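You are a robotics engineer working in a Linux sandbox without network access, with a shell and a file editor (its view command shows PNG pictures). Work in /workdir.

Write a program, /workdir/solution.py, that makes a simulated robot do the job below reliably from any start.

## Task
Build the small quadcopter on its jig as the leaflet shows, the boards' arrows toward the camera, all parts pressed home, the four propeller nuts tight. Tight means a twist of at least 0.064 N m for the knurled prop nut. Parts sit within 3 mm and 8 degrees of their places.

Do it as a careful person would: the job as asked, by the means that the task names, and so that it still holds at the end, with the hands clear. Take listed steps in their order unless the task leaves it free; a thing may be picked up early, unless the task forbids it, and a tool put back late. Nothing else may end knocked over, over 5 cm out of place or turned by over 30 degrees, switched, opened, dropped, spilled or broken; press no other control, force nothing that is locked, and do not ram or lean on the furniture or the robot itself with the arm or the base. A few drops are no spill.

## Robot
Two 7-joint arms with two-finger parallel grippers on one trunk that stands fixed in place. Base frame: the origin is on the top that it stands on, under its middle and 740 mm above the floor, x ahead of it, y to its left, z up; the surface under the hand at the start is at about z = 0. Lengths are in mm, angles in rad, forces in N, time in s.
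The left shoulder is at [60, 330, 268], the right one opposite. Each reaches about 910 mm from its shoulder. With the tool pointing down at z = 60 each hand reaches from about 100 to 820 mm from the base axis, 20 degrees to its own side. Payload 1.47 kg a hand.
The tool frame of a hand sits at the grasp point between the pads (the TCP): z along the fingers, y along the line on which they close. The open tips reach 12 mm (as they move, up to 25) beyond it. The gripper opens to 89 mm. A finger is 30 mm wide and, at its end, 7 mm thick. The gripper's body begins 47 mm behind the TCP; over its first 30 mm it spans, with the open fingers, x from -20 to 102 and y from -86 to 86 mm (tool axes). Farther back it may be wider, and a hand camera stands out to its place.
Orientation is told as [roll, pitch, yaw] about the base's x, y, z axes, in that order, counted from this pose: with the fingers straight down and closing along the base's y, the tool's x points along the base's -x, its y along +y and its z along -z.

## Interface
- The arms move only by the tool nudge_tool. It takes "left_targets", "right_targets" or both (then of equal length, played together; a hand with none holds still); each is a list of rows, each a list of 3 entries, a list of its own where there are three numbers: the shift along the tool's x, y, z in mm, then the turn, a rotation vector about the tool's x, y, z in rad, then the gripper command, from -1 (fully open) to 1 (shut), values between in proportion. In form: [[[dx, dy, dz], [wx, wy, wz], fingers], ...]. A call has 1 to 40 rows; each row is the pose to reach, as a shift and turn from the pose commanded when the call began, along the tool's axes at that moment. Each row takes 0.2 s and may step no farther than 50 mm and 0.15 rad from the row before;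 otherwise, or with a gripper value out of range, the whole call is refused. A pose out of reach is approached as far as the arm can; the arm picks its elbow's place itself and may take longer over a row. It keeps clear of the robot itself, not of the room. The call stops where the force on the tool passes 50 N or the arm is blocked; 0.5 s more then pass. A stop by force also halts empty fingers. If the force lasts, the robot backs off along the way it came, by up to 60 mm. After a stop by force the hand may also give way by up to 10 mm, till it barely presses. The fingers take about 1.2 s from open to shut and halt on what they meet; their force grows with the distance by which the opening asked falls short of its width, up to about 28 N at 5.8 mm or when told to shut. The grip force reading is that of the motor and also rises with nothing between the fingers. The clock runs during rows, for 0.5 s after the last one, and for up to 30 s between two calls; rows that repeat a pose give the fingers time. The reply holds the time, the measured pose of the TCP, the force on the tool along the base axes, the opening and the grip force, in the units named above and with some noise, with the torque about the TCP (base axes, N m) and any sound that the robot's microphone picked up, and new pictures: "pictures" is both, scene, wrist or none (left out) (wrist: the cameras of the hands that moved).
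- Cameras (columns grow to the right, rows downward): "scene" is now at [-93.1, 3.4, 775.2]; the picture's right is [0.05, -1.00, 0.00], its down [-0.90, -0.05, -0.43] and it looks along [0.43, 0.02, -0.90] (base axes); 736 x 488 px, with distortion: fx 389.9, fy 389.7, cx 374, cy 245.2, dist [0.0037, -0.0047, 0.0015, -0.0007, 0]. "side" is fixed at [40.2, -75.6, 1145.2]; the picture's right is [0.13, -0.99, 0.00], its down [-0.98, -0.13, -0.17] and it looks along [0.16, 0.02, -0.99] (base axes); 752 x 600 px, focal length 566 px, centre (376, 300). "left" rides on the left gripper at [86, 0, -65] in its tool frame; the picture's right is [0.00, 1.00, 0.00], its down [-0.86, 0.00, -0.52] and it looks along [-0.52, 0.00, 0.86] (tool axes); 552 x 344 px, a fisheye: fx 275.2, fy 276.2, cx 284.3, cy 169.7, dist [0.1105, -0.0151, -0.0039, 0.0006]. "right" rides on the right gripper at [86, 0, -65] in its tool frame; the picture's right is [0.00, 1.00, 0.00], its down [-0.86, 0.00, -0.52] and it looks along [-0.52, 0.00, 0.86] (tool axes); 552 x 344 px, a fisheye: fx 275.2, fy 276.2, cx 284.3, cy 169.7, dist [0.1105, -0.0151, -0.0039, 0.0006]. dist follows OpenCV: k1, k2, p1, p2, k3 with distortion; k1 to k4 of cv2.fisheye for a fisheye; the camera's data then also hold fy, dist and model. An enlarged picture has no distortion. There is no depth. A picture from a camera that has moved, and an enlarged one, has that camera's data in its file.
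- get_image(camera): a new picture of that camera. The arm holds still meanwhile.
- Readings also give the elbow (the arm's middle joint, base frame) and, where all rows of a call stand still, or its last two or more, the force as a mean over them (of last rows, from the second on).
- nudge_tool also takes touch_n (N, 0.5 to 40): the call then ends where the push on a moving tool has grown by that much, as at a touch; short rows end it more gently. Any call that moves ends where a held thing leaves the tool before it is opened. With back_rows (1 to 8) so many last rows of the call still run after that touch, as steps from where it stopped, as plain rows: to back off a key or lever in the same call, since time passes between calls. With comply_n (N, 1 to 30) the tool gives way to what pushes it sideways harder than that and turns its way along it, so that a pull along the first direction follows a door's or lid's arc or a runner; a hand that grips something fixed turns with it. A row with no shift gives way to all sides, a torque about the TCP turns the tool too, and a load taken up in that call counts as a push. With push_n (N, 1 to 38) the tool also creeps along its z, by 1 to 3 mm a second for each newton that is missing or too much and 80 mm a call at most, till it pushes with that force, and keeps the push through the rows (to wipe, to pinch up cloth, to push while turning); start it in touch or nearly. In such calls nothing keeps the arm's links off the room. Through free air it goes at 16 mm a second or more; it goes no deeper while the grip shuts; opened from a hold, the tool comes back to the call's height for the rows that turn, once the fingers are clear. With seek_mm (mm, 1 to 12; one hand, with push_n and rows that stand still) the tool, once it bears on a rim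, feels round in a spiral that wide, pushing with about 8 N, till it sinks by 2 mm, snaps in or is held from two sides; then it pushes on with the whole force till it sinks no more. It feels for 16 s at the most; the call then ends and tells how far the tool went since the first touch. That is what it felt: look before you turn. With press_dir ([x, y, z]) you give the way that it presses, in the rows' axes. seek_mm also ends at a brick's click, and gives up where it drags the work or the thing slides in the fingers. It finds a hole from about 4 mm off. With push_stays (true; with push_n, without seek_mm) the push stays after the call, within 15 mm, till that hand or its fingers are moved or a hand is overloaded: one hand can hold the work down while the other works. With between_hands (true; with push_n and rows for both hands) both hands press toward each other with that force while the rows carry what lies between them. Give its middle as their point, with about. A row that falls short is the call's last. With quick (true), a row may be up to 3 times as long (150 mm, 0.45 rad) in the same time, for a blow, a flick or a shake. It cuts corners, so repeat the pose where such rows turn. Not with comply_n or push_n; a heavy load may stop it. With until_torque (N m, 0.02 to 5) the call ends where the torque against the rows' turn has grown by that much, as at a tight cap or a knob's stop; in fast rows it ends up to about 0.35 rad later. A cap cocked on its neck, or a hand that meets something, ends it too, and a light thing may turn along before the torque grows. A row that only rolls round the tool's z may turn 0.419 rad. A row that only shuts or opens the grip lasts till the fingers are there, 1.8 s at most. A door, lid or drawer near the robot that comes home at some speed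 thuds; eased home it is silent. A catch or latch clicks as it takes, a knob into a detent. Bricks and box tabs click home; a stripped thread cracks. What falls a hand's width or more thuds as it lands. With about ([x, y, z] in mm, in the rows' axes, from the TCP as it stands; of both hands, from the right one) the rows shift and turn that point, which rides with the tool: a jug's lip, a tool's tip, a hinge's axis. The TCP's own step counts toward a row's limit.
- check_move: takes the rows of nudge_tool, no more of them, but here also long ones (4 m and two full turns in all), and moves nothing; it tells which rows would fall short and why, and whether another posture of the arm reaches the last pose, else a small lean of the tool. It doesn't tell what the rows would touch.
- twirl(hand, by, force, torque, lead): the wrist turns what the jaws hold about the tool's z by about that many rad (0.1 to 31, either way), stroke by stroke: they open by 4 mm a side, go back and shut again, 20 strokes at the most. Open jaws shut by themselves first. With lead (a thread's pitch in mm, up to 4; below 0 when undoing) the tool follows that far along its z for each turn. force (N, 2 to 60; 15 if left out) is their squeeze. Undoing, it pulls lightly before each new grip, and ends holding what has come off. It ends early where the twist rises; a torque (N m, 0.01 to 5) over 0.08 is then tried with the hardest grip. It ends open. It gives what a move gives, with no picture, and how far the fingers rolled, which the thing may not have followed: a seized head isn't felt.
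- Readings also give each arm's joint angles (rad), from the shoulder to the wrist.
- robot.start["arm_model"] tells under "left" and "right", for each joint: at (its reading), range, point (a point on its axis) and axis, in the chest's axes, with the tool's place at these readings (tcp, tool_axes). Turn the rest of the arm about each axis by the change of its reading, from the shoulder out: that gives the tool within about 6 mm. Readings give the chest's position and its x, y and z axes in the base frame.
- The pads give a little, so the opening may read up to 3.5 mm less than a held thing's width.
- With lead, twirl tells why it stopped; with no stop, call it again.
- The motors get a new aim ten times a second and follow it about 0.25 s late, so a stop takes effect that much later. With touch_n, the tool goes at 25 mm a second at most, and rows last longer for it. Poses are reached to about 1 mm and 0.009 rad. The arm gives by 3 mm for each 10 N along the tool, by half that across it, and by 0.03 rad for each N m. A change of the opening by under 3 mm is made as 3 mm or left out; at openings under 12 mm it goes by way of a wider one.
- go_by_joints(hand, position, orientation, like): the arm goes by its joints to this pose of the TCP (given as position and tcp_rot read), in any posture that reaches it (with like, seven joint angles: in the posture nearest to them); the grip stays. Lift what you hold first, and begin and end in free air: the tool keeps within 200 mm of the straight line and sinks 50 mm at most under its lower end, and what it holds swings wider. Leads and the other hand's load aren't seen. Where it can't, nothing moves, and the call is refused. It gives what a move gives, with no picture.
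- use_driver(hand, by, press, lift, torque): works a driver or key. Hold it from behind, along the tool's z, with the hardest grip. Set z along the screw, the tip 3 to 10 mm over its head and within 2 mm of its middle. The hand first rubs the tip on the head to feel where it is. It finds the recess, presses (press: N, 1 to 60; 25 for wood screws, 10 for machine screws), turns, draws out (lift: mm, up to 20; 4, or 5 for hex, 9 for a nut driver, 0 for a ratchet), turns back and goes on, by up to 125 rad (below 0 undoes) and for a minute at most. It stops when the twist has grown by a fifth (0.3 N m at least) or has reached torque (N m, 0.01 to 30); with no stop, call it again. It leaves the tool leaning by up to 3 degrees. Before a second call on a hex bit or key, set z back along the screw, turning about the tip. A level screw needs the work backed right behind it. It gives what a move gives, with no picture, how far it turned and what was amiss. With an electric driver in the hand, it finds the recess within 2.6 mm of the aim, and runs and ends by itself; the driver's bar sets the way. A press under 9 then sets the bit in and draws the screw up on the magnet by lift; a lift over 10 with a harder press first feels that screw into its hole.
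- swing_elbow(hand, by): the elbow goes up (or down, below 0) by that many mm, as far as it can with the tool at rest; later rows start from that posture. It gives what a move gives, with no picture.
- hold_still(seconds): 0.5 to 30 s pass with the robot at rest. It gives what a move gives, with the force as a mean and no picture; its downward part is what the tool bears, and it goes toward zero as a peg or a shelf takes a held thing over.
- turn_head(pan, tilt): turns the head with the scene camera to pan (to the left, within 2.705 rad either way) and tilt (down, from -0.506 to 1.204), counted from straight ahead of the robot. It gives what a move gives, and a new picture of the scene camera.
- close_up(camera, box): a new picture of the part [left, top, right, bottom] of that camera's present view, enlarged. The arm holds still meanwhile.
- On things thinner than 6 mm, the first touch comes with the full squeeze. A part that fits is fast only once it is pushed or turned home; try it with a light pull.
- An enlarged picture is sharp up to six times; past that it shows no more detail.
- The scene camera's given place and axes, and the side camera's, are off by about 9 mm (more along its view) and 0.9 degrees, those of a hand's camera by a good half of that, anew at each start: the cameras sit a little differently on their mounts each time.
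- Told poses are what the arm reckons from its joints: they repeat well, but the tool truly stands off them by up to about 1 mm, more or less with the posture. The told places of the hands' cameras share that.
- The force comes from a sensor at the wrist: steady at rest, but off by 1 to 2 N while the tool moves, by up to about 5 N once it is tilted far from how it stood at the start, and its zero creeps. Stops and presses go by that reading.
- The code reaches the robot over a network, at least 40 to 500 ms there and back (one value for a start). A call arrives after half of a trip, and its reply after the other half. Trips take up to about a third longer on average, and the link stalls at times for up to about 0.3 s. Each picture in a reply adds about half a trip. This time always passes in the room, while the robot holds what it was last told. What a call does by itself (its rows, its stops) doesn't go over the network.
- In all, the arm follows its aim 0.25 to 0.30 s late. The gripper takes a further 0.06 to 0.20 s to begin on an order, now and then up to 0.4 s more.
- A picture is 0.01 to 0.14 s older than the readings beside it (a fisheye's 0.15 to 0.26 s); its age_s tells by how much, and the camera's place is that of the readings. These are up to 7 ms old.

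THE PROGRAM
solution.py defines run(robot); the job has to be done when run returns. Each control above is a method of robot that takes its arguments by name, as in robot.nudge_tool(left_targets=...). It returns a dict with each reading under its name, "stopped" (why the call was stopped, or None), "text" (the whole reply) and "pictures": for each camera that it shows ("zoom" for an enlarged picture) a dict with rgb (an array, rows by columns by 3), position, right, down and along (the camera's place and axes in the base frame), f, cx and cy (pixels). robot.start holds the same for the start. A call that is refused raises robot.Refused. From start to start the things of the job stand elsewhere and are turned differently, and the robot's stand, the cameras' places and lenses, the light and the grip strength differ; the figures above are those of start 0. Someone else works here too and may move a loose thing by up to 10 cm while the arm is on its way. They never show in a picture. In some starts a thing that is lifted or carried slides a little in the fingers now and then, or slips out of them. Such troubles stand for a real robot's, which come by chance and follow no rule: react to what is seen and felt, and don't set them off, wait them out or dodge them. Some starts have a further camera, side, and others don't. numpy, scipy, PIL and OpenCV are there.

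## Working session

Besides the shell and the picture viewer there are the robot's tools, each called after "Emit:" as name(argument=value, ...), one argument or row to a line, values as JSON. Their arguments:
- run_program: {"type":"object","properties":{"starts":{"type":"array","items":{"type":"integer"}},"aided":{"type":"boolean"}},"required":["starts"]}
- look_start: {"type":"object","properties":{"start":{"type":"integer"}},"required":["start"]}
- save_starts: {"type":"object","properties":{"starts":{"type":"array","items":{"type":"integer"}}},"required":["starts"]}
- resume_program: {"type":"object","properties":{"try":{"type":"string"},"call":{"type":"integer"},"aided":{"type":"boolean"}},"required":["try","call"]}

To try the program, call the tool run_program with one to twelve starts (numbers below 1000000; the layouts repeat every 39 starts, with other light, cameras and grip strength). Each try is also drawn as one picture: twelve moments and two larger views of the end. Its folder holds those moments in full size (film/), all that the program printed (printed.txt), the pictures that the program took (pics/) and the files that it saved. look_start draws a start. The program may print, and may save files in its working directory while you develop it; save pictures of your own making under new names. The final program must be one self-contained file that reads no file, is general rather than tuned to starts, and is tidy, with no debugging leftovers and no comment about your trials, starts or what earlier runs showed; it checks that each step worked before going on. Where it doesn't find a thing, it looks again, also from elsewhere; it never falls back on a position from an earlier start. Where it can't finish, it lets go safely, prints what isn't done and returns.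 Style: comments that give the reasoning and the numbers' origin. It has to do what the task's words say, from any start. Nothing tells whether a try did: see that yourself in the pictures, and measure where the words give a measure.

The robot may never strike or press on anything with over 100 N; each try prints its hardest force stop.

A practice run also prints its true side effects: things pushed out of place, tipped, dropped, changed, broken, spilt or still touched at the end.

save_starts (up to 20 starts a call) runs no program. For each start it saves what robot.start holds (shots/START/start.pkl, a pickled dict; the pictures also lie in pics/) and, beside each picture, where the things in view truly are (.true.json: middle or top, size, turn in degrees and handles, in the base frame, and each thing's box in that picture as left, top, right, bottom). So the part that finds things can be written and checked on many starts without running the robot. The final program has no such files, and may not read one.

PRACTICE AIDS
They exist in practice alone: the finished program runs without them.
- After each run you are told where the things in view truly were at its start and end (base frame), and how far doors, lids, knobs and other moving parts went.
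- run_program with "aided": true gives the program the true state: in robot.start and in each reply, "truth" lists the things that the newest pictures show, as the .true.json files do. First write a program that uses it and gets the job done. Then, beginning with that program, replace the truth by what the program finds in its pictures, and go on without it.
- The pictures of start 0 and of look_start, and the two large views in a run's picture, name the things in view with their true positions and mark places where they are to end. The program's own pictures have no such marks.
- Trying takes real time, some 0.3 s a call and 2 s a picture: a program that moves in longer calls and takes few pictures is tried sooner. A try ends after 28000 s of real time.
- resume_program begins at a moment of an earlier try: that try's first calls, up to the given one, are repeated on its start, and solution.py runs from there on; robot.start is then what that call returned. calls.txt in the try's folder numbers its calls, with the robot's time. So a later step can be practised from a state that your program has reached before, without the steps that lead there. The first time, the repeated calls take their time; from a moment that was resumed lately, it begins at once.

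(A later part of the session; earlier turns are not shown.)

```bash
cd /workdir; cat src/10_geometry.py src/20_shapes.py src/30_vision.py
```

```text
import itertools

import cv2
import numpy as np
from scipy import ndimage
from scipy.optimize import least_squares
from scipy.spatial.transform import Rotation

# ---------------------------------------------------------------------------------------------
# Poses: 4x4 matrices, lengths in mm.
# ---------------------------------------------------------------------------------------------

FINGERS_DOWN = np.diag([-1.0, 1.0, -1.0, 1.0])      # the tool's axes at roll = pitch = yaw = 0


def shift(x=0.0, y=0.0, z=0.0):
    pose = np.eye(4)
    pose[:3, 3] = x, y, z
    return pose


def turn(x=0.0, y=0.0, z=0.0):
    """The pose turned by this rotation vector."""
    pose = np.eye(4)
    pose[:3, :3] = cv2.Rodrigues(np.array([x, y, z], float))[0]
    return pose


def inverse(pose):
    back = np.eye(4)
    back[:3, :3] = pose[:3, :3].T
    back[:3, 3] = -pose[:3, :3].T @ pose[:3, 3]
    return back


def carry(pose, points):
    return np.asarray(points, float) @ pose[:3, :3].T + pose[:3, 3]


def as_pose(step):
    """Six numbers (shift, rotation vector) as a pose."""
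    return shift(*step[:3]) @ turn(*step[3:])


def as_step(pose):
    return np.r_[pose[:3, 3], Rotation.from_matrix(pose[:3, :3]).as_rotvec()]


def heading(pose):
    return np.arctan2(pose[1, 0], pose[0, 0])


def lean(pose):
    """Angle between the pose's z axis and the vertical."""
    return np.arccos(np.clip(pose[2, 2], -1.0, 1.0))


def wrap(angle, period=2 * np.pi):
    return (angle + period / 2) % period - period / 2


def unit(vectors):
    return vectors / np.maximum(np.linalg.norm(vectors, axis=-1, keepdims=True), 1e-9)


# ---------------------------------------------------------------------------------------------
# Shapes: every thing is a few boxes and cylinders. They give the edges to look for in a picture,
# tell which edges are hidden, and serve for the clearance checks.
# ---------------------------------------------------------------------------------------------

class Solid:
    """A box or cylinder, maybe with a bore, along the z of its own pose.

    edges names those that show in pictures: t(op), b(ottom), s(ides), h (the bore's upper rim).
    """

    def __init__(self, is_round, pose, half, bore, edges):
        self.is_round, self.pose, self.edges = is_round, pose, edges
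        self.half = np.array(half, float)
        self.bore = None if bore is None else np.array(bore, float)
        self.back = inverse(pose)

    def moved(self, pose):
        return Solid(self.is_round, pose @ self.pose, self.half, self.bore, self.edges)

    def _rim(self, half, z, pitch):
        if self.is_round:
            count = max(8, int(2 * np.pi * half[0] / pitch))
            angle = np.arange(count) * 2 * np.pi / count
            c, s = np.cos(angle), np.sin(angle)
            return [(np.c_[half[0] * c, half[0] * s, np.full(count, z)], np.c_[-s, c, 0 * c])]
        corners = [(half[0] * a, half[1] * b, z) for a, b in ((1, 1), (-1, 1), (-1, -1), (1, -1))]
        return [self._line(corners[i - 1], corners[i], pitch) for i in range(4)]

    @staticmethod
    def _line(start, end, pitch):
        along = np.subtract(end, start)
        count = max(1, int(np.linalg.norm(along) / pitch - 0.37))
        share = (np.arange(count)[:, None] + 1.0) / (count + 1)
        return start + share * along, np.tile(unit(along), (count, 1))

    def outline(self, eye, pitch):
        """Points on the edges, and the edges' directions, as seen from eye."""
        x, y, z = self.half
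        curves = []
        if "t" in self.edges:
            curves += self._rim(self.half, z, pitch)
        if "b" in self.edges:
            curves += self._rim(self.half, -z, pitch)
        if "h" in self.edges:
            curves += self._rim(self.bore, z, pitch)
        if "s" in self.edges:
            feet = [(x, y), (-x, y), (-x, -y), (x, -y)]
            if self.is_round:
                ex, ey, _ = carry(self.back, eye)
                spread = np.arccos(min(1.0, x / max(np.hypot(ex, ey), 1e-6)))
                feet = [(x * np.cos(a), x * np.sin(a))
                        for a in np.arctan2(ey, ex) + np.array([spread, -spread])]
            curves += [self._line((a, b, -z), (a, b, z), pitch) for a, b in feet]
        return [(carry(self.pose, p), t @ self.pose[:3, :3].T) for p, t in curves]

    def _crossing(self, half, start, ray):
        """Where rays enter and leave the endless prism of this cross-section."""
        if self.is_round:
            a = (ray[:, :2] ** 2).sum(1) + 1e-12
            b = (ray[:, :2] * start[:, :2]).sum(1)
            root = b * b - a * ((start[:, :2] ** 2).sum(1) - half[0] ** 2)
            gap = np.sqrt(np.abs(root)) * np.sign(root)
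            return (-b - gap) / a, (-b + gap) / a
        ends = (np.array([-1, 1])[:, None, None] * half[:2] - start[:, :2]) / ray[:, :2]
        return ends.min(0).max(1), ends.max(0).min(1)

    def hides(self, points, eye):
        """Which points the solid hides from eye; it is shrunk a little to spare its own edges."""
        start = carry(self.back, points)
        ray = carry(self.back, eye) - start + 1e-9
        near, far = self._crossing(self.half - 0.05, start, ray)
        ends = (np.array([[-1], [1]]) * (self.half[2] - 0.05) - start[:, 2]) / ray[:, 2]
        near = np.maximum(np.maximum(near, ends.min(0)), 0.0)
        far = np.minimum(np.minimum(far, ends.max(0)), 1.0)
        hit = near < far
        if self.bore is not None:
            enter, leave = self._crossing(self.bore + 0.05, start, ray)
            hit &= (enter > near) | (leave < far)
        return hit

    def distance(self, points):
        """How far points lie outside the solid (below 0: inside)."""
        p = np.abs(carry(self.back, points))
        if self.is_round:
            radial = np.hypot(p[:, 0], p[:, 1])
            out = np.c_[radial - self.half[0], p[:, 2] - self.half[2]]
            if self.bore is not None:
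                out[:, 0] = np.maximum(out[:, 0], self.bore[0] - radial)
        else:
            out = p - self.half
        return np.linalg.norm(np.maximum(out, 0), axis=1) + np.minimum(out.max(1), 0)


def box(length, width, low, high, at=(0, 0), wall=None, edges="tbs"):
    half = np.array([length / 2, width / 2, (high - low) / 2])
    bore = None if wall is None else half - wall
    return Solid(False, shift(*at, (low + high) / 2), half, bore, edges)


def cylinder(diameter, low, high, at=(0, 0), bore=None, edges="tbs"):
    half = diameter / 2, diameter / 2, (high - low) / 2
    return Solid(True, shift(*at, (low + high) / 2), half, bore and [bore / 2] * 3, edges)


def placed(shape, pose):
    return [solid.moved(pose) for solid in shape]


def visible_edges(shape, eye, pitch, screens=()):
    """Edge points and directions of a shape that eye sees; screens are other solids in the way."""
    curves = [curve for solid in shape for curve in solid.outline(eye, pitch)]
    points, tangents = (np.vstack(column) for column in zip(*curves))
    seen = np.ones(len(points), bool)
    for solid in list(shape) + list(screens):
        seen &= ~solid.hides(points, eye)
    return points, tangents, seen


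# ---------------------------------------------------------------------------------------------
# Measuring: a shape is laid over the edges of enlarged pictures.
# ---------------------------------------------------------------------------------------------

class View:
    """An enlarged (so undistorted) picture. correction moves the told camera to where it is."""

    def __init__(self, picture, correction=np.eye(4), screens=()):
        told = shift(*picture["position"])
        axes = np.column_stack([picture["right"], picture["down"], picture["along"]])
        told[:3, :3] = Rotation.from_matrix(axes).as_matrix()
        self.pose = correction @ told
        self.eye = self.pose[:3, 3]
        self.f = picture["f"]
        self.centre = np.array([picture["cx"], picture["cy"]]) - 0.5
        self.rgb = np.asarray(picture["rgb"], np.float32)
        self.size = np.array(self.rgb.shape[1::-1])
        self.smooth = cv2.GaussianBlur(self.rgb, (0, 0), 0.8)
        self.screens = list(screens)
        self._fields = {}

    def project(self, points):
        p = (np.asarray(points, float) - self.eye) @ self.pose[:3, :3]
        return self.centre + self.f * p[..., :2] / np.maximum(p[..., 2:], 1.0)

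    def on_level(self, pixels, z):
        """The points at height z that show at these pixels."""
        flat = (np.asarray(pixels, float) - self.centre) / self.f
        rays = np.concatenate([flat, np.ones(flat.shape[:-1] + (1,))], -1) @ self.pose[:3, :3].T
        return self.eye + rays * (z - self.eye[2]) / rays[..., 2:]

    def scale(self, point):
        """Pixels for a millimetre at that point."""
        return self.f / np.linalg.norm(point - self.eye)

    def shows(self, pixels, margin=0):
        return np.all((pixels >= margin) & (pixels <= self.size - 1 - margin), axis=-1)

    def sample(self, pixels):
        where = np.asarray(pixels, np.float32)
        grid = where.reshape(-1, where.shape[-2] if where.ndim > 2 else 1, 2)
        colours = cv2.remap(self.smooth, grid, None, cv2.INTER_LINEAR,
                            borderMode=cv2.BORDER_REPLICATE)
        return colours.reshape(where.shape[:-1] + (3,))

    def edge_field(self, shrink):
        """The edges' directions as doubled angles (complex, length up to 1) in a shrunk picture.

        Contrast counts relative to brightness, so that an edge in shadow weighs as much.
        """
        if shrink not in self._fields:
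            soft = np.log(cv2.GaussianBlur(self.rgb, (0, 0), 0.4 + 0.45 * shrink) + 20)
            soft = soft[::shrink, ::shrink]
            gx, gy = (cv2.Sobel(soft, cv2.CV_32F, a, 1 - a, scale=1 / 8) for a in (1, 0))
            weight = 1 / ((gx * gx + gy * gy).sum(2) + 0.05 ** 2)
            self._fields[shrink] = ((gx + 1j * gy) ** 2).sum(2) * weight
        return self._fields[shrink]

    def edges_of(self, shape, pose, pitch):
        """The shape's visible edge points (its own frame), their pixels and normals."""
        back = inverse(pose)
        points, tangents, seen = visible_edges(shape, carry(back, self.eye), pitch,
                                               placed(self.screens, back))
        pixels = self.project(carry(pose, points))
        run = self.project(carry(pose, points + 0.05 * tangents)) - pixels
        # An edge that points at the camera has no direction in the picture.
        seen &= np.linalg.norm(run, axis=1) > 0.015 * self.scale(pose[:3, 3])
        seen &= self.shows(pixels, 4)
        return points[seen], pixels[seen], unit(run[seen])[:, ::-1] * [1, -1]

    def nearest_edges(self, pixels, normals, reach):
        """For each pixel, how far along its normal the likeliest edge lies (nan: none)."""
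        offsets = np.arange(-int(reach) - 2, int(reach) + 3)
        line = pixels[:, None] + offsets[:, None] * normals[:, None]
        aside = normals[:, None, ::-1] * [1, -1]
        profile = sum(self.sample(line + k * aside) for k in (-2, -1, 0, 1, 2)) / 5
        slope = np.linalg.norm(profile[:, 2:] - profile[:, :-2], axis=2) / 2
        before, here, after = slope[:, :-2], slope[:, 1:-1], slope[:, 2:]
        contrast = here / (profile[:, 2:-2].mean(2) + 20)
        peak = (here > before) & (here >= after) & (contrast > 0.02)
        where = offsets[2:-2] + 0.5 * (after - before) / np.maximum(2 * here - before - after, 1e-6)
        merit = peak * contrast / (contrast + 0.05) * np.exp(-2 * (np.clip(where / reach, -3, 3)) ** 2)
        rows, best = np.arange(len(pixels)), merit.argmax(1)
        return np.where(merit[rows, best] > 0, where[rows, best], np.nan)


def search(view, shape, poses, reach, grain=0.5):
    """Slides each pose over its level by up to reach mm; gives (score, pose), the best first."""
    scale = view.scale(poses[0][:3, 3])
    shrink = max(1, int(round(scale * grain)))
    span = int(reach * scale / shrink) + 1
    field = np.pad(view.edge_field(shrink), span + 1)
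    found = []
    for pose in poses:
        _, pixels, normals = view.edges_of(shape, pose, 4 * grain)
        if len(pixels) < 10:
            continue
        total = np.zeros((2 * span + 1,) * 2, np.complex64)
        wanted = ((normals[:, 0] - 1j * normals[:, 1]) ** 2).astype(np.complex64)
        for (u, v), direction in zip(np.rint(pixels / shrink).astype(int) + 1, wanted):
            total += field[v:v + 2 * span + 1, u:u + 2 * span + 1] * direction
        v, u = np.unravel_index(total.real.argmax(), total.shape)
        middle = carry(pose, np.mean([solid.pose[:3, 3] for solid in shape], 0))
        moved = view.on_level(view.project(middle) + shrink * (np.array([u, v]) - span), middle[2])
        found.append((total.real[v, u] / len(pixels), shift(*(moved - middle)) @ pose))
    return sorted(found, key=lambda entry: -entry[0])


class Fit:
    """A measured pose. share: how much of the outline lies on edges; info: inverse covariance."""

    def __init__(self, pose, share, info):
        self.pose, self.share, self.info = pose, share, info


def refine(views, shape, pose, slack, axes=None, reaches=(1.6, 1.0, 0.6, 0.4, 0.4), pitch=1.0):
    """Fits the pose to the edges of the views.

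    slack: how far it may lie from the given pose, as three shifts and three turns along axes
    (by default the base's axes at the shape's origin). reaches: how far, in mm, edges are
    looked for in each round.
    """
    axes = shift(*pose[:3, 3]) if axes is None else axes
    local, slack = inverse(axes) @ pose, np.asarray(slack, float)
    step, share, info = np.zeros(6), 0.0, np.zeros((6, 6))
    probes = np.diag([0.02] * 3 + [0.0005] * 3)
    for reach in reaches:
        info, pull, hits, total = np.zeros((6, 6)), np.zeros(6), 0, 0
        for view in views:
            pose = axes @ as_pose(step) @ local
            points, pixels, normals = view.edges_of(shape, pose, pitch)
            if not len(points):
                continue
            scale = view.scale(carry(pose, points.mean(0)))
            span = max(2.0, reach * scale)
            error = view.nearest_edges(pixels, normals, span)
            weight = np.nan_to_num(np.clip(1 - (error / span) ** 2, 0, 1) ** 2)
            hits += np.sum(np.abs(error) < max(1.0, 0.25 * scale))
            total += len(points)
            slopes = np.column_stack([
                ((view.project(carry(axes @ as_pose(step + probe) @ local, points)) - pixels)
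                 * normals).sum(1) / probe.sum() for probe in probes])
            # Neighbouring points share their errors, so each counts as no better than 0.3 mm.
            weight /= max(1.0, 0.3 * scale) ** 2
            info += slopes.T @ (slopes * weight[:, None])
            pull += slopes.T @ (np.nan_to_num(error) * weight)
        share = hits / max(total, 20)
        step = step + np.linalg.solve(info + np.diag(slack ** -2.0), pull - step / slack ** 2)
    return Fit(axes @ as_pose(step) @ local, share, info)
```

```bash
cd /workdir; cat src/50_arm.py dev/exp1.py dev/dv.py dev/fitframe.py dev/fitframe2.py truth.py build.sh
```

```text
# ---------------------------------------------------------------------------------------------
# The arms.
# ---------------------------------------------------------------------------------------------

FULL_OPENING = 89.0
HAND_CAMERA = shift(86, 0, -65)                                # its place in the tool frame
HAND_CAMERA_AXIS = np.array([-0.517, 0.0, 0.856])


class Kinematics:
    """The arm model that the robot tells, used to choose postures."""

    def __init__(self, model, chest):
        self.at, self.limits = np.array(model["at"]), np.array(model["range"])
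        self.points = np.array(model["point"]) + chest
        self.axes = unit(np.array(model["axis"]))
        self.tool = shift(*(np.array(model["tcp"]) + chest))
        self.tool[:3, :3] = Rotation.from_matrix(np.array(model["tool_axes"]).T).as_matrix()
        self.base = self.points[0] * [1, 1, 0]

    def forward(self, q):
        """The tool's pose, and a point on each joint's axis with that axis."""
        chain, points, axes = np.eye(4), [], []
        for point, axis, angle in zip(self.points, self.axes, q - self.at):
            points.append(chain[:3, :3] @ point + chain[:3, 3])
            axes.append(chain[:3, :3] @ axis)
            joint = turn(*(axis * angle))
            joint[:3, 3] = point - joint[:3, :3] @ point
            chain = chain @ joint
        return chain @ self.tool, np.array(points), np.array(axes)

    def posture(self, pose, swivel=0.0, near=None):
        """Joint angles for a pose, elbow up (joint 3 = swivel), or None."""
        if near is None:
            x, y, _ = pose[:3, 3] - 200 * pose[:3, 2] - self.base
            q = np.array([np.arctan2(y, x) * self.axes[0, 2] - swivel, 0.2, swivel, 2.1, 0, 1.0, 0])
            q[6] = as_step(inverse(self.forward(q)[0]) @ pose)[5] * np.sign(
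                -self.axes[6] @ self.tool[:3, 2]) * -1
        else:
            q = np.array(near, float)
        free = [0, 1, 3, 4, 5, 6]
        for _ in range(40):
            now, points, axes = self.forward(q)
            error = np.r_[(pose - now)[:3, 3] / 300,
                          cv2.Rodrigues(pose[:3, :3] @ now[:3, :3].T)[0].ravel()]
            if np.abs(error).max() < 2e-3:
                if near is None:
                    q[[0, 4, 6]] = wrap(q[[0, 4, 6]])
                return q
            slopes = np.vstack([np.cross(axes, now[:3, 3] - points).T / 300, axes.T])[:, free]
            step = slopes.T @ np.linalg.solve(slopes @ slopes.T + 1e-4 * np.eye(6), error)
            q[free] += step / max(1.0, np.abs(step).max() / 0.4)
        return None

    def room(self, q):
        """How far the tightest joint is from its end."""
        return min((q - self.limits[:, 0]).min(), (self.limits[:, 1] - q).min())


class Arm:
    """One arm with its gripper and hand camera."""

    def __init__(self, robot, side):
        self.robot, self.side = robot, side
        self.sign = 1 if side == "left" else -1
        self.kin = Kinematics(robot.start["arm_model"][side], np.array(robot.start["chest position"]))
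        self.mount = np.eye(4)              # error of the told camera, in the tool frame
        self.note(robot.start)
        self.aim = self.pose                # the commanded pose, which rows count from
        self.opening = self.width           # the commanded opening

    def note(self, reply):
        self.reply = reply
        self.pose = shift(*reply[self.side + "_position"])
        self.pose[:3, :3] = Rotation.from_euler("xyz", reply[self.side + "_tcp_rot"]).as_matrix()
        self.pose = self.pose @ FINGERS_DOWN
        self.q = np.array(reply[self.side + "_joint angles"])
        self.width = reply[self.side + "_grip_width"]
        self.force = np.array(reply[self.side + "_ft_force"])
        return reply

    def _rows(self, poses, pace, start=None):
        """Rows along straight lines through the poses, at most pace mm and 0.14 rad apart."""
        rows, last, back = [], self.aim, inverse(self.aim)
        grip = float(np.clip(1 - 2 * self.opening / FULL_OPENING, -1, 1))
        for pose in poses:
            step = as_step(inverse(last) @ pose)
            count = int(max(1, np.ceil(np.linalg.norm(step[:3]) / pace),
                            np.ceil(np.linalg.norm(step[3:]) / 0.14)))
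            for i in range(1, count + 1):
                row = as_step(back @ last @ as_pose(step * i / count))
                rows.append([row[:3].tolist(), row[3:].tolist(), grip])
            last = pose
        return rows

    def glide(self, *poses, opening=None, pace=45.0, **options):
        """Moves in straight lines. Tells whether the last pose was reached."""
        if opening is not None:
            self.opening = opening
        rows = self._rows(poses, pace)
        self.note(self.robot.nudge_tool(**{self.side + "_targets": rows}, **options))
        reached = (not self.reply["stopped"]
                   and np.linalg.norm((self.pose - poses[-1])[:3, 3]) < 4.0)
        self.aim = poses[-1] if reached else self.pose
        return reached

    def set_opening(self, opening):
        self.glide(self.aim, opening=opening)
        return self.width

    def swing(self, pose, q):
        """Goes by the joints into posture q. Tells whether it got there."""
        angles = Rotation.from_matrix((pose @ FINGERS_DOWN)[:3, :3]).as_euler("xyz")
        try:
            self.note(self.robot.go_by_joints(hand=self.side, position=pose[:3, 3].tolist(),
                                              orientation=angles.tolist(), like=q.tolist()))
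        except self.robot.Refused as refusal:
            print("refused", refusal)
            return False
        reached = not self.reply["stopped"] and np.linalg.norm((self.pose - pose)[:3, 3]) < 4.0
        self.aim = pose if reached else self.pose
        return reached

    def correction(self):
        return self.pose @ self.mount @ inverse(self.pose)

    def photo(self, point, radius):
        """An enlarged picture from the hand camera of what lies within radius of a point."""
        lens = self.robot.start["pictures"][self.side]
        ray = carry(inverse(self.pose @ self.mount @ HAND_CAMERA), point)
        down = np.cross(HAND_CAMERA_AXIS, [0, 1, 0])
        ray = np.array([ray[1], ray @ down, ray @ HAND_CAMERA_AXIS])
        angle = np.arctan2(np.hypot(*ray[:2]), ray[2])
        bent = angle * (1 + sum(k * angle ** (2 * i + 2) for i, k in enumerate(lens["dist"])))
        middle = np.array([lens["cx"], lens["cy"]]) + lens["f"] * bent * unit(ray[:2])
        size = np.array(lens["rgb"].shape[1::-1])
        half = np.clip(lens["f"] * np.arctan(radius / np.linalg.norm(ray)), 26, size[1] / 2 - 1)
        middle = np.clip(middle, half, size - half)
        reply = self.robot.close_up(camera=self.side, box=np.r_[middle - half, middle + half].tolist())
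        return reply["pictures"]["zoom"]


import pickle,time
LOG=[]
def viewpose(P,yaw,tilt,dist):
    T=turn(z=yaw)@turn(y=tilt)@FINGERS_DOWN
    T[:3,3]=np.array(P)-T[:3,:3]@(HAND_CAMERA[:3,3]+HAND_CAMERA_AXIS*dist); return T
def look(A,tag,P,yaw,tilt,dist,half):
    T=viewpose(P,yaw,tilt,dist); H=T.copy(); H[2,3]=max(H[2,3],130)
    q=A.kin.posture(H)
    if q is None or A.kin.room(q)<.05: print('skip',tag,yaw,tilt,q); return
    if A.pose[2,3]<125:
        U=A.aim.copy(); U[2,3]=130; A.glide(U)
    t=time.time(); s=A.reply['time_s']
    if not A.swing(H,q): return
    t1=time.time()
    if T[2,3]<H[2,3]: A.glide(T)
    t2=time.time()
    p=A.photo(np.array(P,float),half); LOG.append((tag,A.side,A.pose,p))
    print(tag,np.round(q-A.q,2),round(A.reply['time_s']-s,1),np.round([t1-t,t2-t1,time.time()-t2],1))
def park(A):
    az=A.sign*1.65; T=shift(*(A.kin.base+[430*np.cos(az),430*np.sin(az),400]))@turn(z=az-A.sign*1.6)@FINGERS_DOWN
    if A.pose[2,3]<125:
        U=A.aim.copy(); U[2,3]=130; A.glide(U)
    A.swing(T,A.kin.posture(T))
def run(robot):
    L,R=Arm(robot,'left'),Arm(robot,'right')
    F=[345,14,30]
    park(L)
    for yaw,tilt in [(0,0),(1.6,0),(-1.6,0),(3.1,0),(0,.5),(2.4,-.3)]: look(R,'frame',F,yaw,tilt,230,100)
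    for yaw,tilt in [(0,-.35),(2,-.35),(-1,.5)]:
        look(R,'video',[180,-185,5],yaw+1.3,tilt,170,32)
    for yaw,tilt in [(-1.2,0),(3.1,0)]:
        look(R,'speed',[58,-86,5],yaw+(.0 if yaw>0 else -1),tilt,170,32)
    for yaw,tilt in [(0,-.35),(-1.6,-.35),(3,-.35)]: look(R,'receiver',[205,-15,5],yaw,tilt,170,20)
    for yaw,tilt in [(0,-.4),(1.5,.5)]: look(R,'nut',[273,-215,7],yaw,tilt,180,20)
    for yaw,tilt in [(-.4,.5),(.6,-.2)]: look(R,'antenna',[417,-432,12],yaw,tilt,180,42)
    for yaw,tilt in [(-.4,.54),(1.7,-.4),(.2,-.4)]: look(R,'prop',[381,-303,20],yaw,tilt,190,42)
    for yaw,tilt in [(0,-.2),(1.3,.3)]: look(R,'battery',[391,-121,12],yaw,tilt,200,42)
    # tip reach
    R.glide(shift(z=100)@R.aim); T=shift(250,-310,130)@turn(z=1.5)@FINGERS_DOWN; R.swing(T,R.kin.posture(T))
    for w in (89,70,55,40,28,16,0):
        R.glide(shift(250,-310,30)@turn(z=1.5)@FINGERS_DOWN,opening=w); R.set_opening(w)
        R.glide(shift(250,-310,8)@turn(z=1.5)@FINGERS_DOWN,pace=.7,touch_n=2); print(w,R.pose[:3,3],R.width,R.force,R.reply['stopped'],R.reply['time_s'])
    print(R.reply['text'])
    R.glide(shift(z=100)@R.aim,opening=89)
    park(R)
    for yaw,tilt in [(0,0),(1.6,0),(-1.6,0),(3.1,0),(0,.5),(-2.4,-.3)]: look(L,'frame',F,yaw,tilt,230,100)
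    for yaw,tilt in [(0,-.35),(-2,-.35),(2.6,0)]: look(L,'camera',[274,144,10],yaw,tilt,190,24)
    for yaw,tilt in [(-.5,-.3),(1,.2),(-2,.5)]: look(L,'guard',[288,374,12],yaw,tilt,200,55)
    for yaw,tilt in [(0.2,-.3),(.7,.3)]: look(L,'deck',[573,241,7],yaw,tilt,200,55)
    # the right hand's fingers, seen from the left hand
    L.glide(shift(z=100)@L.aim)
    T=shift(330,-100,230)@turn(z=0)@FINGERS_DOWN; R.swing(T,R.kin.posture(T))
    for yaw,w,half in ((0,20,60),(0,20,130),(-np.pi/2,20,60),(-np.pi/2,20,130),(-np.pi/2,45,130),(-np.pi/2,89,130)):
        T=shift(330,-100,230)@turn(z=yaw)@FINGERS_DOWN; R.glide(T,opening=w); R.set_opening(w)
        H=viewpose([330,-100,250],-np.pi/2,-.9,300); L.swing(H,L.kin.posture(H))
        LOG.append(('fingers','left',L.pose,L.photo(np.array([330,-100,230+half/3]),half),R.pose,R.width))
        if half>100: LOG.append(('own','right',R.pose,R.photo(R.pose[:3,3],60),R.width))
    pickle.dump(LOG,open('log.pkl','wb'))
import sys,glob,json,pickle,os
for f in sorted(glob.glob('/workdir/src/*.py')): exec(compile(open(f).read(),f,'exec'))
np.set_printoptions(precision=2,suppress=True,linewidth=160)
def loadpic(f):
    p=json.load(open(f[:-4]+'.json')); p['rgb']=cv2.imread(f)[...,::-1].copy(); return p
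def draw(view,items,up=1,crop=None,gain=1.0):
    im=cv2.resize(np.clip(view.rgb*gain,0,255).astype(np.uint8),None,fx=up,fy=up,interpolation=cv2.INTER_CUBIC)
    for shape,pose in items:
        _,px,_=view.edges_of(shape,pose,1.0)
        for u,v in (px+.5)*up-.5: cv2.circle(im,(int(u*16),int(v*16)),12,(0,255,255),-1,cv2.LINE_AA,4)
    return im
def save(ims,cols=3,name='/workdir/v/a.png'):
    h=max(i.shape[0] for i in ims); w=max(i.shape[1] for i in ims); o=[]
    for i in ims:
        c=np.zeros((h,w,3),np.uint8); c[:i.shape[0],:i.shape[1]]=i; o.append(c)
    while len(o)%cols: o.append(o[0]*0)
    cv2.imwrite(name,np.vstack([np.hstack(o[i:i+cols]) for i in range(0,len(o),cols)])[...,::-1])
def fitdims(build,dims,obs,free=None,rounds=(1.2,.8,.6,.4,.3,.3),slack=(5,5,5,.05,.05,.05),prior=1.0,verbose=True):
    """obs: list of [views, pose, (slack)]; joint fit of the dims and the poses."""
    dims=dict(dims); free=list(free or dims); d0=np.array([dims[k] for k in free]); n=len(free)
    steps=[np.zeros(6) for o in obs]; base=[o[1].copy() for o in obs]
    def P(i,s): return shift(*base[i][:3,3])@as_pose(s)@shift(*-base[i][:3,3])@base[i]
    def pts(sh,eye): 
        c=[c for s in sh for c in s.outline(eye,.7)]; return np.vstack([a for a,b in c])
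    for reach in rounds:
        H=np.zeros((n+6*len(obs),)*2); g=np.zeros(len(H)); sh=build(dims); errs=[]
        shs=[build({**dims,k:dims[k]+1e-4}) for k in free]
        for i,o in enumerate(obs):
            pose=P(i,steps[i])
            for v in o[0]:
                eye=carry(inverse(pose),v.eye); p,t,seen=visible_edges(sh,eye,.7,placed(v.screens,inverse(pose)))
                px=v.project(carry(pose,p)); run=v.project(carry(pose,p+.05*t))-px; sc=v.scale(pose[:3,3])
                seen&=v.shows(px,4)&(np.linalg.norm(run,axis=1)>.015*sc); nr=unit(run)[:,::-1]*[1,-1]
                span=max(2,reach*sc); e=v.nearest_edges(px[seen],nr[seen],span); w=np.nan_to_num(np.clip(1-(e/span)**2,0,1)**2); errs.append(e/sc)
                J=np.zeros((seen.sum(),len(H)))
                for k,s2 in enumerate(shs):
                    p2=pts(s2,eye)
                    if len(p2)==len(p): J[:,k]=(((v.project(carry(pose,p2))-px)*nr).sum(1)/1e-4)[seen]
                for k in range(6):
                    d=np.zeros(6); d[k]=1e-4; J[:,n+6*i+k]=(((v.project(carry(P(i,steps[i]+d),p))-px)*nr).sum(1)/1e-4)[seen]
                H+=J.T@(J*w[:,None]); g+=J.T@(np.nan_to_num(e)*w)
            sl=np.array(o[2] if len(o)>2 else slack,float); idx=n+6*i+np.arange(6); H[idx,idx]+=sl**-2; g[idx]-=steps[i]/sl**2
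        cur=np.array([dims[k] for k in free]); H[np.arange(n),np.arange(n)]+=prior**-2; g[:n]-=(cur-d0)/prior**2
        x=np.linalg.solve(H,g)
        for k,dx in zip(free,x): dims[k]+=dx
        for i in range(len(obs)): steps[i]+=x[n+6*i:n+6*i+6]
    sd=np.sqrt(np.diag(np.linalg.inv(H)))
    if verbose: print(' '.join(f'{k}={dims[k]:.2f}({s:.2f})' for k,s in zip(free,sd))); print('inl',[round(float(np.mean(np.abs(e)<.15)),2) for e in errs])
    return dims,[P(i,s) for i,s in enumerate(steps)]
exec(open('/workdir/dev/dv.py').read())
LOG=pickle.load(open('runs/006_start0/log.pkl','rb'))
def toolpose(p,R):
    T=shift(*p); T[:3,:3]=R; return T
def corr(T,m): return T@shift(86,0,-65)@as_pose(m)@shift(-86,0,65)@inverse(T)
m=np.r_[-4.32,-2.96,7.15,np.radians([.16,.28,.44])]
Ts=[toolpose(l[1],l[2]) for l in LOG]
V=[View(l[3],corr(T,m)) for l,T in zip(LOG,Ts)]
D=dict(mx=60,my=66,rd=23,rd2=20.5,rz=35.4,rz2=34.0,rz3=33,shd=5,mz=53.6,mt=2.8,p=15.25,pd=3,pz=53,pt=1.8,nd=5.6,nz=23.2,z0=21,sx=40,sd=7,sz=57,spd=5,spz=63.3,spt=3,yx=66,yl=24,yw=23.4,yz=28,ywall=1.4,gx=-60,gl=16.5,gw=22,gz=27.5,gwall=1.2,ax=-88,ad=13,az=32.5,ad2=12,az2=33.4,ah=9,bw=30,pad=30)
def build(d):
    S=[]
    for a in (1,-1):
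        for b in (1,-1):
            at=(a*d['mx'],b*d['my'])
            S+=[cylinder(d['rd'],d['z0']+3,d['rz2'],at,edges='ts'),cylinder(d['rd2'],d['rz2']-1,d['rz'],at,edges='t'),cylinder(d['shd'],d['rz'],d['mz']-1.5,at,edges='s'),cylinder(d['mt'],d['mz']-2,d['mz'],at,edges='t'),cylinder(d['pad'],d['z0']-3,d['z0'],at,edges='t')]
            at=(a*d['p'],b*d['p'])
            S+=[cylinder(d['nd'],d['z0'],d['nz'],at,edges='t'),cylinder(d['pd'],d['nz'],d['pz']-1.5,at,edges='s'),cylinder(d['pt'],d['pz']-2,d['pz'],at,edges='t')]
        at=(a*d['sx'],0)
        S+=[cylinder(d['sd'],d['z0'],d['sz'],at),cylinder(d['spd'],d['sz'],d['spz']-1.5,at,edges='s'),cylinder(d['spt'],d['spz']-2,d['spz'],at,edges='t')]
    S+=[box(d['yl'],d['yw'],d['z0'],d['yz'],(d['yx'],0),d['ywall'],'tbsh'),box(d['gl'],d['gw'],d['z0'],d['gz'],(d['gx'],0),d['gwall'],'tbsh')]
    S+=[cylinder(d['ad'],d['z0'],d['az'],(d['ax'],0),bore=8,edges='bs'),cylinder(d['ad2'],d['az']-1,d['az2'],(d['ax'],0),bore=d['ah'],edges='th')]
    return S
if __name__=='__main__':
    F=shift(344.68,14.5,-1.5)@turn(z=np.radians(167.19))
    idx=[0,1,2,3,5,6,7,8,9,10,11,12,13,14]
    obs=[]
    for i in idx:
        f=refine([V[i]],build(D),F,(3,3,3,.01,.01,.01),reaches=(3,2,1.5,1,.7)); obs.append([[V[i]],f.pose,(3,3,3,.01,.01,.01)])
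    free=[k for k in D if k not in('mx','bw','rz3','rz')]
    d,poses=fitdims(build,D,obs,free,rounds=(1.5,1.2,1,.8,.6,.4,.3,.3))
    for p in poses: print(as_step(inverse(F)@p)*[1,1,1,57,57,57])
    pickle.dump((d,idx,poses),open('dev/frame_fit.pkl','wb'))
    save([draw(V[idx[k]],[(build(d),poses[k])],gain=1.4) for k in (1,4,6,9,12,13)])
exec(open('/workdir/dev/fitframe.py').read().split("if __name__")[0])
d,idx,poses=pickle.load(open('dev/frame_fit.pkl','rb'))
d.update(z0=20,rz=36,rz2=34.3,mz=54,pz=53,spz=64.5,sz=57,az=33.2,az2=34,ad2=12,ah=9,nz=22.5,yz=27,gz=27,pad=31,rd2=20.2)
free=[k for k in D if k not in('mx','bw','rz3','z0','az')]
obs=[[[V[i]],p,(3,3,3,.01,.01,.01)] for i,p in zip(idx,poses)]
d,poses=fitdims(build,d,obs,free,rounds=(.8,.7,.6,.5,.4,.3,.3,.3))
pickle.dump((d,idx,poses),open('dev/frame_fit2.pkl','wb'))
fits=[refine([V[i]],build(d),p,(3,3,3,.05,.05,.05),reaches=(.5,.4,.3)) for i,p in zip(idx,poses)]
# pose of frame relative to the told camera
rel=[inverse(corr(Ts[i],m))@f.pose for i,f in zip(idx,fits)]
def res(x):
    F=as_pose([x[6],x[7],x[8],0,0,x[9]]); out=[]
    for i,r,f in zip(idx,rel,fits):
        P=corr(Ts[i],x[:6])@r; e=np.r_[P[:3,3]-F[:3,3],as_step(P@inverse(F))[3:]]
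        C=np.linalg.inv(f.info)+np.diag([.4,.4,.4,.002,.002,.002])**2
        out.append(np.linalg.solve(np.linalg.cholesky(C),e)); E.append(e)
    return np.concatenate(out)
E=[]
r=least_squares(res,np.r_[m,344,14,0,2.92]); E=[]; res(r.x)
print(r.x[:3],r.x[3:6]*57.3,r.x[6:9],r.x[9]*57.3, np.sqrt(np.diag(np.linalg.inv(r.jac.T@r.jac)))*[1,1,1,57,57,57,1,1,1,57]); np.save('dev/m_right0.npy',r.x)
for e,f in zip(E,fits): print(e*[1,1,1,57,57,57],round(f.share,2),np.sqrt(np.diag(np.linalg.inv(f.info)))*[1,1,1,57,57,57])
save([draw(V[idx[k]],[(build(d),poses[k])],gain=1.4) for k in (6,9,12)])
import json,glob
def truth(s):
    th={}
    for f in sorted(glob.glob(f'/workdir/shots/{s}/pics/*.true.json')):
        for t in json.load(open(f))['things']:
            th[(t['name'],tuple(t['centre']))]=t
    return list(th.values())
#!/bin/bash
# build.sh [extra dev file]  -> solution.py
cd /workdir; cat src/*.py $@ > solution.py; python3 -m py_compile solution.py
```

```bash
cd /workdir; cat runs/008_start0/printed.txt | cut -c1-220 | head -90; ls runs/008_start0/pics | head -100; ls runs/003_start0/pics; cat mont.py
```

```text
frame [ 0.01 -0.   -0.01  0.    0.   -0.01 -0.01] 7.2 [2.5 0.  1.9]
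frame [ 0.17  0.   -0.17 -0.   -0.02  0.    0.02] 6.4 [4.6 0.  2.1]
frame [ 0.05 -0.   -0.05  0.01  0.   -0.    0.  ] 4.6 [3.4 0.  1.9]
frame [-0.03 -0.    0.03  0.   -0.01 -0.    0.  ] 2.9 [2.  0.  2.2]
frame [ 0.04 -0.   -0.05  0.    0.02  0.   -0.02] 5.1 [3.7 0.  2.1]
frame [-0.1  -0.    0.1  -0.   -0.01 -0.    0.01] 5.4 [3.6 0.  2.4]
skip video 1.3 -0.35 [ 0.35152213 -2.10071281  0.          3.35502012  0.28385747  1.67320468
  2.25280965]
video [ 0.   -0.14 -0.01 -0.07 -0.03  0.21  0.04] 3.2 [1.5 0.9 1.7]
video [-0.05 -0.14  0.04 -0.06 -0.01  0.2   0.02] 5.9 [4.1 1.9 1.8]
speed [ 0.04 -0.15 -0.05 -0.07 -0.04  0.2   0.03] 5.8 [3.8 1.4 1.9]
speed [ 0.06 -0.14 -0.07 -0.07 -0.06  0.21  0.04] 3.2 [1.6 1.1 2.6]
receiver [ 0.06 -0.16 -0.03 -0.03  0.12  0.17 -0.13] 5.4 [3.3 2.  1.6]
receiver [ 0.05 -0.09 -0.05 -0.04  0.02  0.14 -0.02] 3.4 [2.1 0.9 2.6]
receiver [-0.07 -0.11  0.05 -0.04 -0.04  0.15  0.06] 3.3 [1.6 0.8 1.5]
skip nut 0 -0.4 [ 0.9043346  -1.48469839  0.          3.28814712 -0.3491784   1.10759922
 -2.11644197]
nut [ 0.02 -0.1  -0.01 -0.04  0.03  0.14 -0.04] 4.0 [2.9 0.6 1.3]
skip antenna -0.4 0.5 [-0.31304975  0.31155523  0.          1.91600756  0.04193199  1.41233497
 -3.07195949]
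antenna [-0.02 -0.09  0.01 -0.03 -0.04  0.11  0.04] 3.3 [2.3 0.6 1.4]
prop [ 0.04 -0.04 -0.04 -0.02  0.    0.05  0.  ] 7.3 [3.5 1.2 1.1]
prop [-0.05 -0.06  0.04 -0.02 -0.02  0.08  0.03] 6.1 [3.  1.2 1.2]
skip prop 0.2 -0.4 [ 0.03768085 -0.95089695  0.          3.19272009  0.12962699  0.50788398
  2.87839655]
battery [ 0.04 -0.05 -0.03 -0.02  0.01  0.07 -0.01] 5.4 [2.5 1.2 1.2]
battery [ 0.14 -0.02 -0.14 -0.01  0.02  0.03 -0.02] 7.4 [4.1 1.3 1.2]
89 [ 250.1 -310.2   12.2] 88.9 [ 0.7 -0.3  0.7] stopped in row 28 (right hand): the force on the tool changed by as much as was asked; the commanded pose now lies on the row's line, as far along as the tool got 124.7
70 [ 250.3 -309.7   18.7] 70.0 [0.6 0.1 0.7] stopped in row 19 (right hand): the force on the tool changed by as much as was asked; the commanded pose now lies on the row's line, as far along as the tool got 131.6
55 [ 250.  -310.3   22.4] 54.9 [ 0.4 -0.2  1. ] stopped in row 14 (right hand): the force on the tool changed by as much as was asked; the commanded pose now lies on the row's line, as far along as the tool got 137.5
40 [ 250.  -309.7   24.2] 39.9 [ 0.7 -0.4  0.9] stopped in row 11 (right hand): the force on the tool changed by as much as was asked; the commanded pose now lies on the row's line, as far along as the tool got 142.8
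28 [ 249.6 -309.8   25.1] 28.0 [ 0.6 -0.6  0.8] stopped in row 10 (right hand): the force on the tool changed by as much as was asked; the commanded pose now lies on the row's line, as far along as the tool got 147.3
16 [ 249.7 -310.2   25.2] 16.1 [0.7 0.1 0.3] stopped in row 9 (right hand): the force on the tool changed by as much as was asked; the commanded pose now lies on the row's line, as far along as the tool got 152.3
0 [ 250.3 -309.7   24.3] 0.0 [0.7 0.2 1.1] stopped in row 11 (right hand): the force on the tool changed by as much as was asked; the commanded pose now lies on the row's line, as far along as the tool got 157.7
time_s: 157.7
left_position: [26.0, 759.1, 399.8]
left_tcp_rot: [0.0, -0.002, 0.051]
left_ft_force: [0.2, -0.3, 0.0]
left_wrist_torque: [0.04, 0.02, 0.0]
left_grip_width: 88.9
left_gripper_force: 0.0
left_joint angles: [-1.607, -0.134, -0.038, 1.695, -0.003, 1.583, 1.546]
left_elbow: [57.1, 342.9, 565.1]
right_position: [250.3, -309.7, 24.3]
right_tcp_rot: [0.0, 0.002, 1.499]
right_ft_force: [0.7, 0.2, 1.1]
right_wrist_torque: [0.03, 0.07, 0.0]
right_grip_width: 0.0
right_gripper_force: 22.4
right_joint angles: [0.787, -0.784, -1.148, 3.136, -1.147, 0.787, 2.424]
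right_elbow: [-41.0, -500.1, 491.1]
right joints allow a turn about the tool's z of: [0.349, -5.585]
chest position: [0.0, -0.0, 268.0]
chest axes: [[1.0, 0.0, 0.0], [0.0, 1.0, 0.0], [0.0, 0.0, 1.0]]
head pan, tilt: [0.052, 1.122]
stopped in row 11 (right hand): the force on the tool changed by as much as was asked; the commanded pose now lies on the row's line, as far along as the tool got
frame [ 0.03  0.   -0.03 -0.   -0.    0.    0.  ] 164.5 [3.5 0.  1.9]
frame [ 0.09 -0.   -0.09  0.    0.   -0.    0.  ] 3.1 [1.7 0.  1.5]
frame [ 0.06  0.   -0.05  0.   -0.01  0.    0.01] 4.6 [2.5 0.  1.4]
frame [ 0.04 -0.   -0.04  0.    0.   -0.01 -0.  ] 3.0 [1.7 0.  2. ]
frame [ 0.08 -0.   -0.09 -0.    0.02  0.01 -0.02] 5.0 [2.9 0.  1.5]
frame [-0.06  0.01  0.06 -0.01 -0.01  0.    0.  ] 5.4 [3.6 0.  2.3]
camera [ 0.05 -0.13 -0.02 -0.04  0.07  0.16 -0.07] 5.5 [3.7 0.8 1.6]
camera [ 0.01 -0.1  -0.03 -0.03 -0.07  0.12  0.08] 5.3 [5.1 1.9 1.8]
camera [ 0.02 -0.06 -0.02 -0.03 -0.01  0.09  0.01] 3.0 [2.4 1.2 1.8]
skip guard -0.5 -0.3 [-0.63303197 -1.27423362  0.          3.19598267  0.30377799  1.10840839
  1.88669078]
guard [-0.04 -0.03  0.04 -0.02  0.02  0.04 -0.02] 4.9 [4.7 1.4 2.6]
skip guard -2 0.5 [ 0.42787959 -0.9833321   0.          3.11625662 -0.57350274  1.08341286
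  1.86299411]
deck [ 0.05 -0.06 -0.04 -0.02  0.06  0.08 -0.05] 2.6 [1.8 1.3 1.9]
deck [ 0.04 -0.02 -0.05 -0.02  0.02  0.04 -0.01] 2.8 [2.7 1.2 1.9]
000_left.json
000_left.png
000_right.json
000_right.png
000_scene.json
000_scene.png
000_side.json
000_side.png
004_zoom.json
004_zoom.png
007_zoom.json
007_zoom.png
009_zoom.json
009_zoom.png
012_zoom.json
012_zoom.png
015_zoom.json
015_zoom.png
018_zoom.json
018_zoom.png
021_zoom.json
021_zoom.png
026_zoom.json
026_zoom.png
031_zoom.json
031_zoom.png
036_zoom.json
036_zoom.png
041_zoom.json
041_zoom.png
046_zoom.json
046_zoom.png
050_zoom.json
050_zoom.png
055_zoom.json
055_zoom.png
060_zoom.json
060_zoom.png
065_zoom.json
065_zoom.png
070_zoom.json
070_zoom.png
075_zoom.json
075_zoom.png
080_zoom.json
080_zoom.png
115_zoom.json
115_zoom.png
117_zoom.json
117_zoom.png
119_zoom.json
119_zoom.png
122_zoom.json
122_zoom.png
124_zoom.json
124_zoom.png
127_zoom.json
127_zoom.png
130_zoom.json
130_zoom.png
135_zoom.json
135_zoom.png
139_zoom.json
139_zoom.png
144_zoom.json
144_zoom.png
148_zoom.json
148_zoom.png
152_zoom.json
152_zoom.png
159_zoom.json
159_zoom.png
163_zoom.json
163_zoom.png
164_zoom.json
164_zoom.png
169_zoom.json
169_zoom.png
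173_zoom.json
173_zoom.png
174_zoom.json
174_zoom.png
178_zoom.json
178_zoom.png
179_zoom.json
179_zoom.png
184_zoom.json
184_zoom.png
185_zoom.json
185_zoom.png
000_left.json
000_left.png
000_right.json
000_right.png
000_scene.json
000_scene.png
000_side.json
000_side.png
004_scene.json
004_scene.png
005_zoom.json
005_zoom.png
006_zoom.json
006_zoom.png
007_zoom.json
007_zoom.png
008_zoom.json
008_zoom.png
009_zoom.json
009_zoom.png
010_zoom.json
010_zoom.png
011_zoom.json
011_zoom.png
import sys,cv2,numpy as np
out,cols=sys.argv[1],int(sys.argv[2])
ims=[cv2.imread(f) for f in sys.argv[3:]]
h=max(i.shape[0] for i in ims); w=max(i.shape[1] for i in ims)
o=[]
for f,i in zip(sys.argv[3:],ims):
    c=np.zeros((h,w,3),np.uint8); c[:i.shape[0],:i.shape[1]]=i; cv2.putText(c,f.split('/')[-1][:-4],(4,14),0,.45,(0,255,255),1); o.append(c)
while len(o)%cols: o.append(o[0]*0)
cv2.imwrite(out,np.vstack([np.hstack(o[i:i+cols]) for i in range(0,len(o),cols)]))
```

View /workdir/start0/pics/000_scene.png

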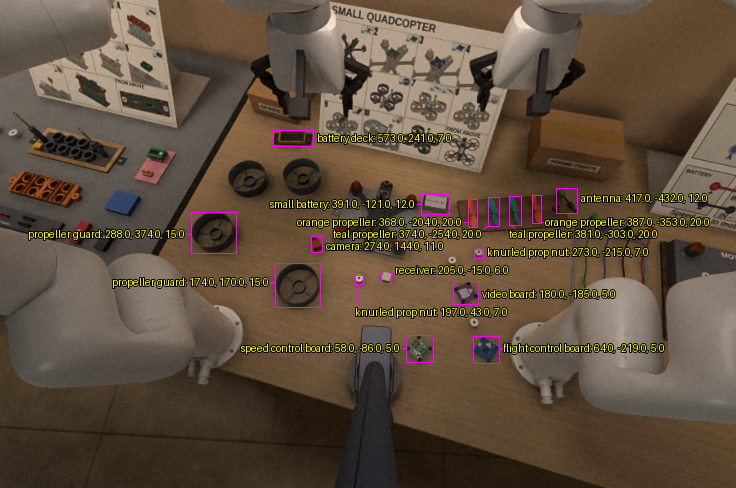

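```bash
cd /workdir; python3 mont.py v/a.png 2 runs/003_start0/pics/00[5-8]_zoom.png; python3 mont.py v/b.png 3 runs/003_start0/pics/009_zoom.png runs/003_start0/pics/01[01]_zoom.png; cd runs/008_start0/pics;  python3 /workdir/mont.py /workdir/v/c.png 4 021_zoom.png 026_zoom.png 031_zoom.png 036_zoom.png 041_zoom.png 046_zoom.png 050_zoom.png 055_zoom.png 060_zoom.png 065_zoom.png 070_zoom.png 075_zoom.png;  python3 /workdir/mont.py /workdir/v/d.png 4 080_zoom.png 130_zoom.png 135_zoom.png 139_zoom.png 144_zoom.png 148_zoom.png 152_zoom.png 159_zoom.png 163_zoom.png 169_zoom.png 173_zoom.png 178_zoom.png
```

```text
(no output)
```

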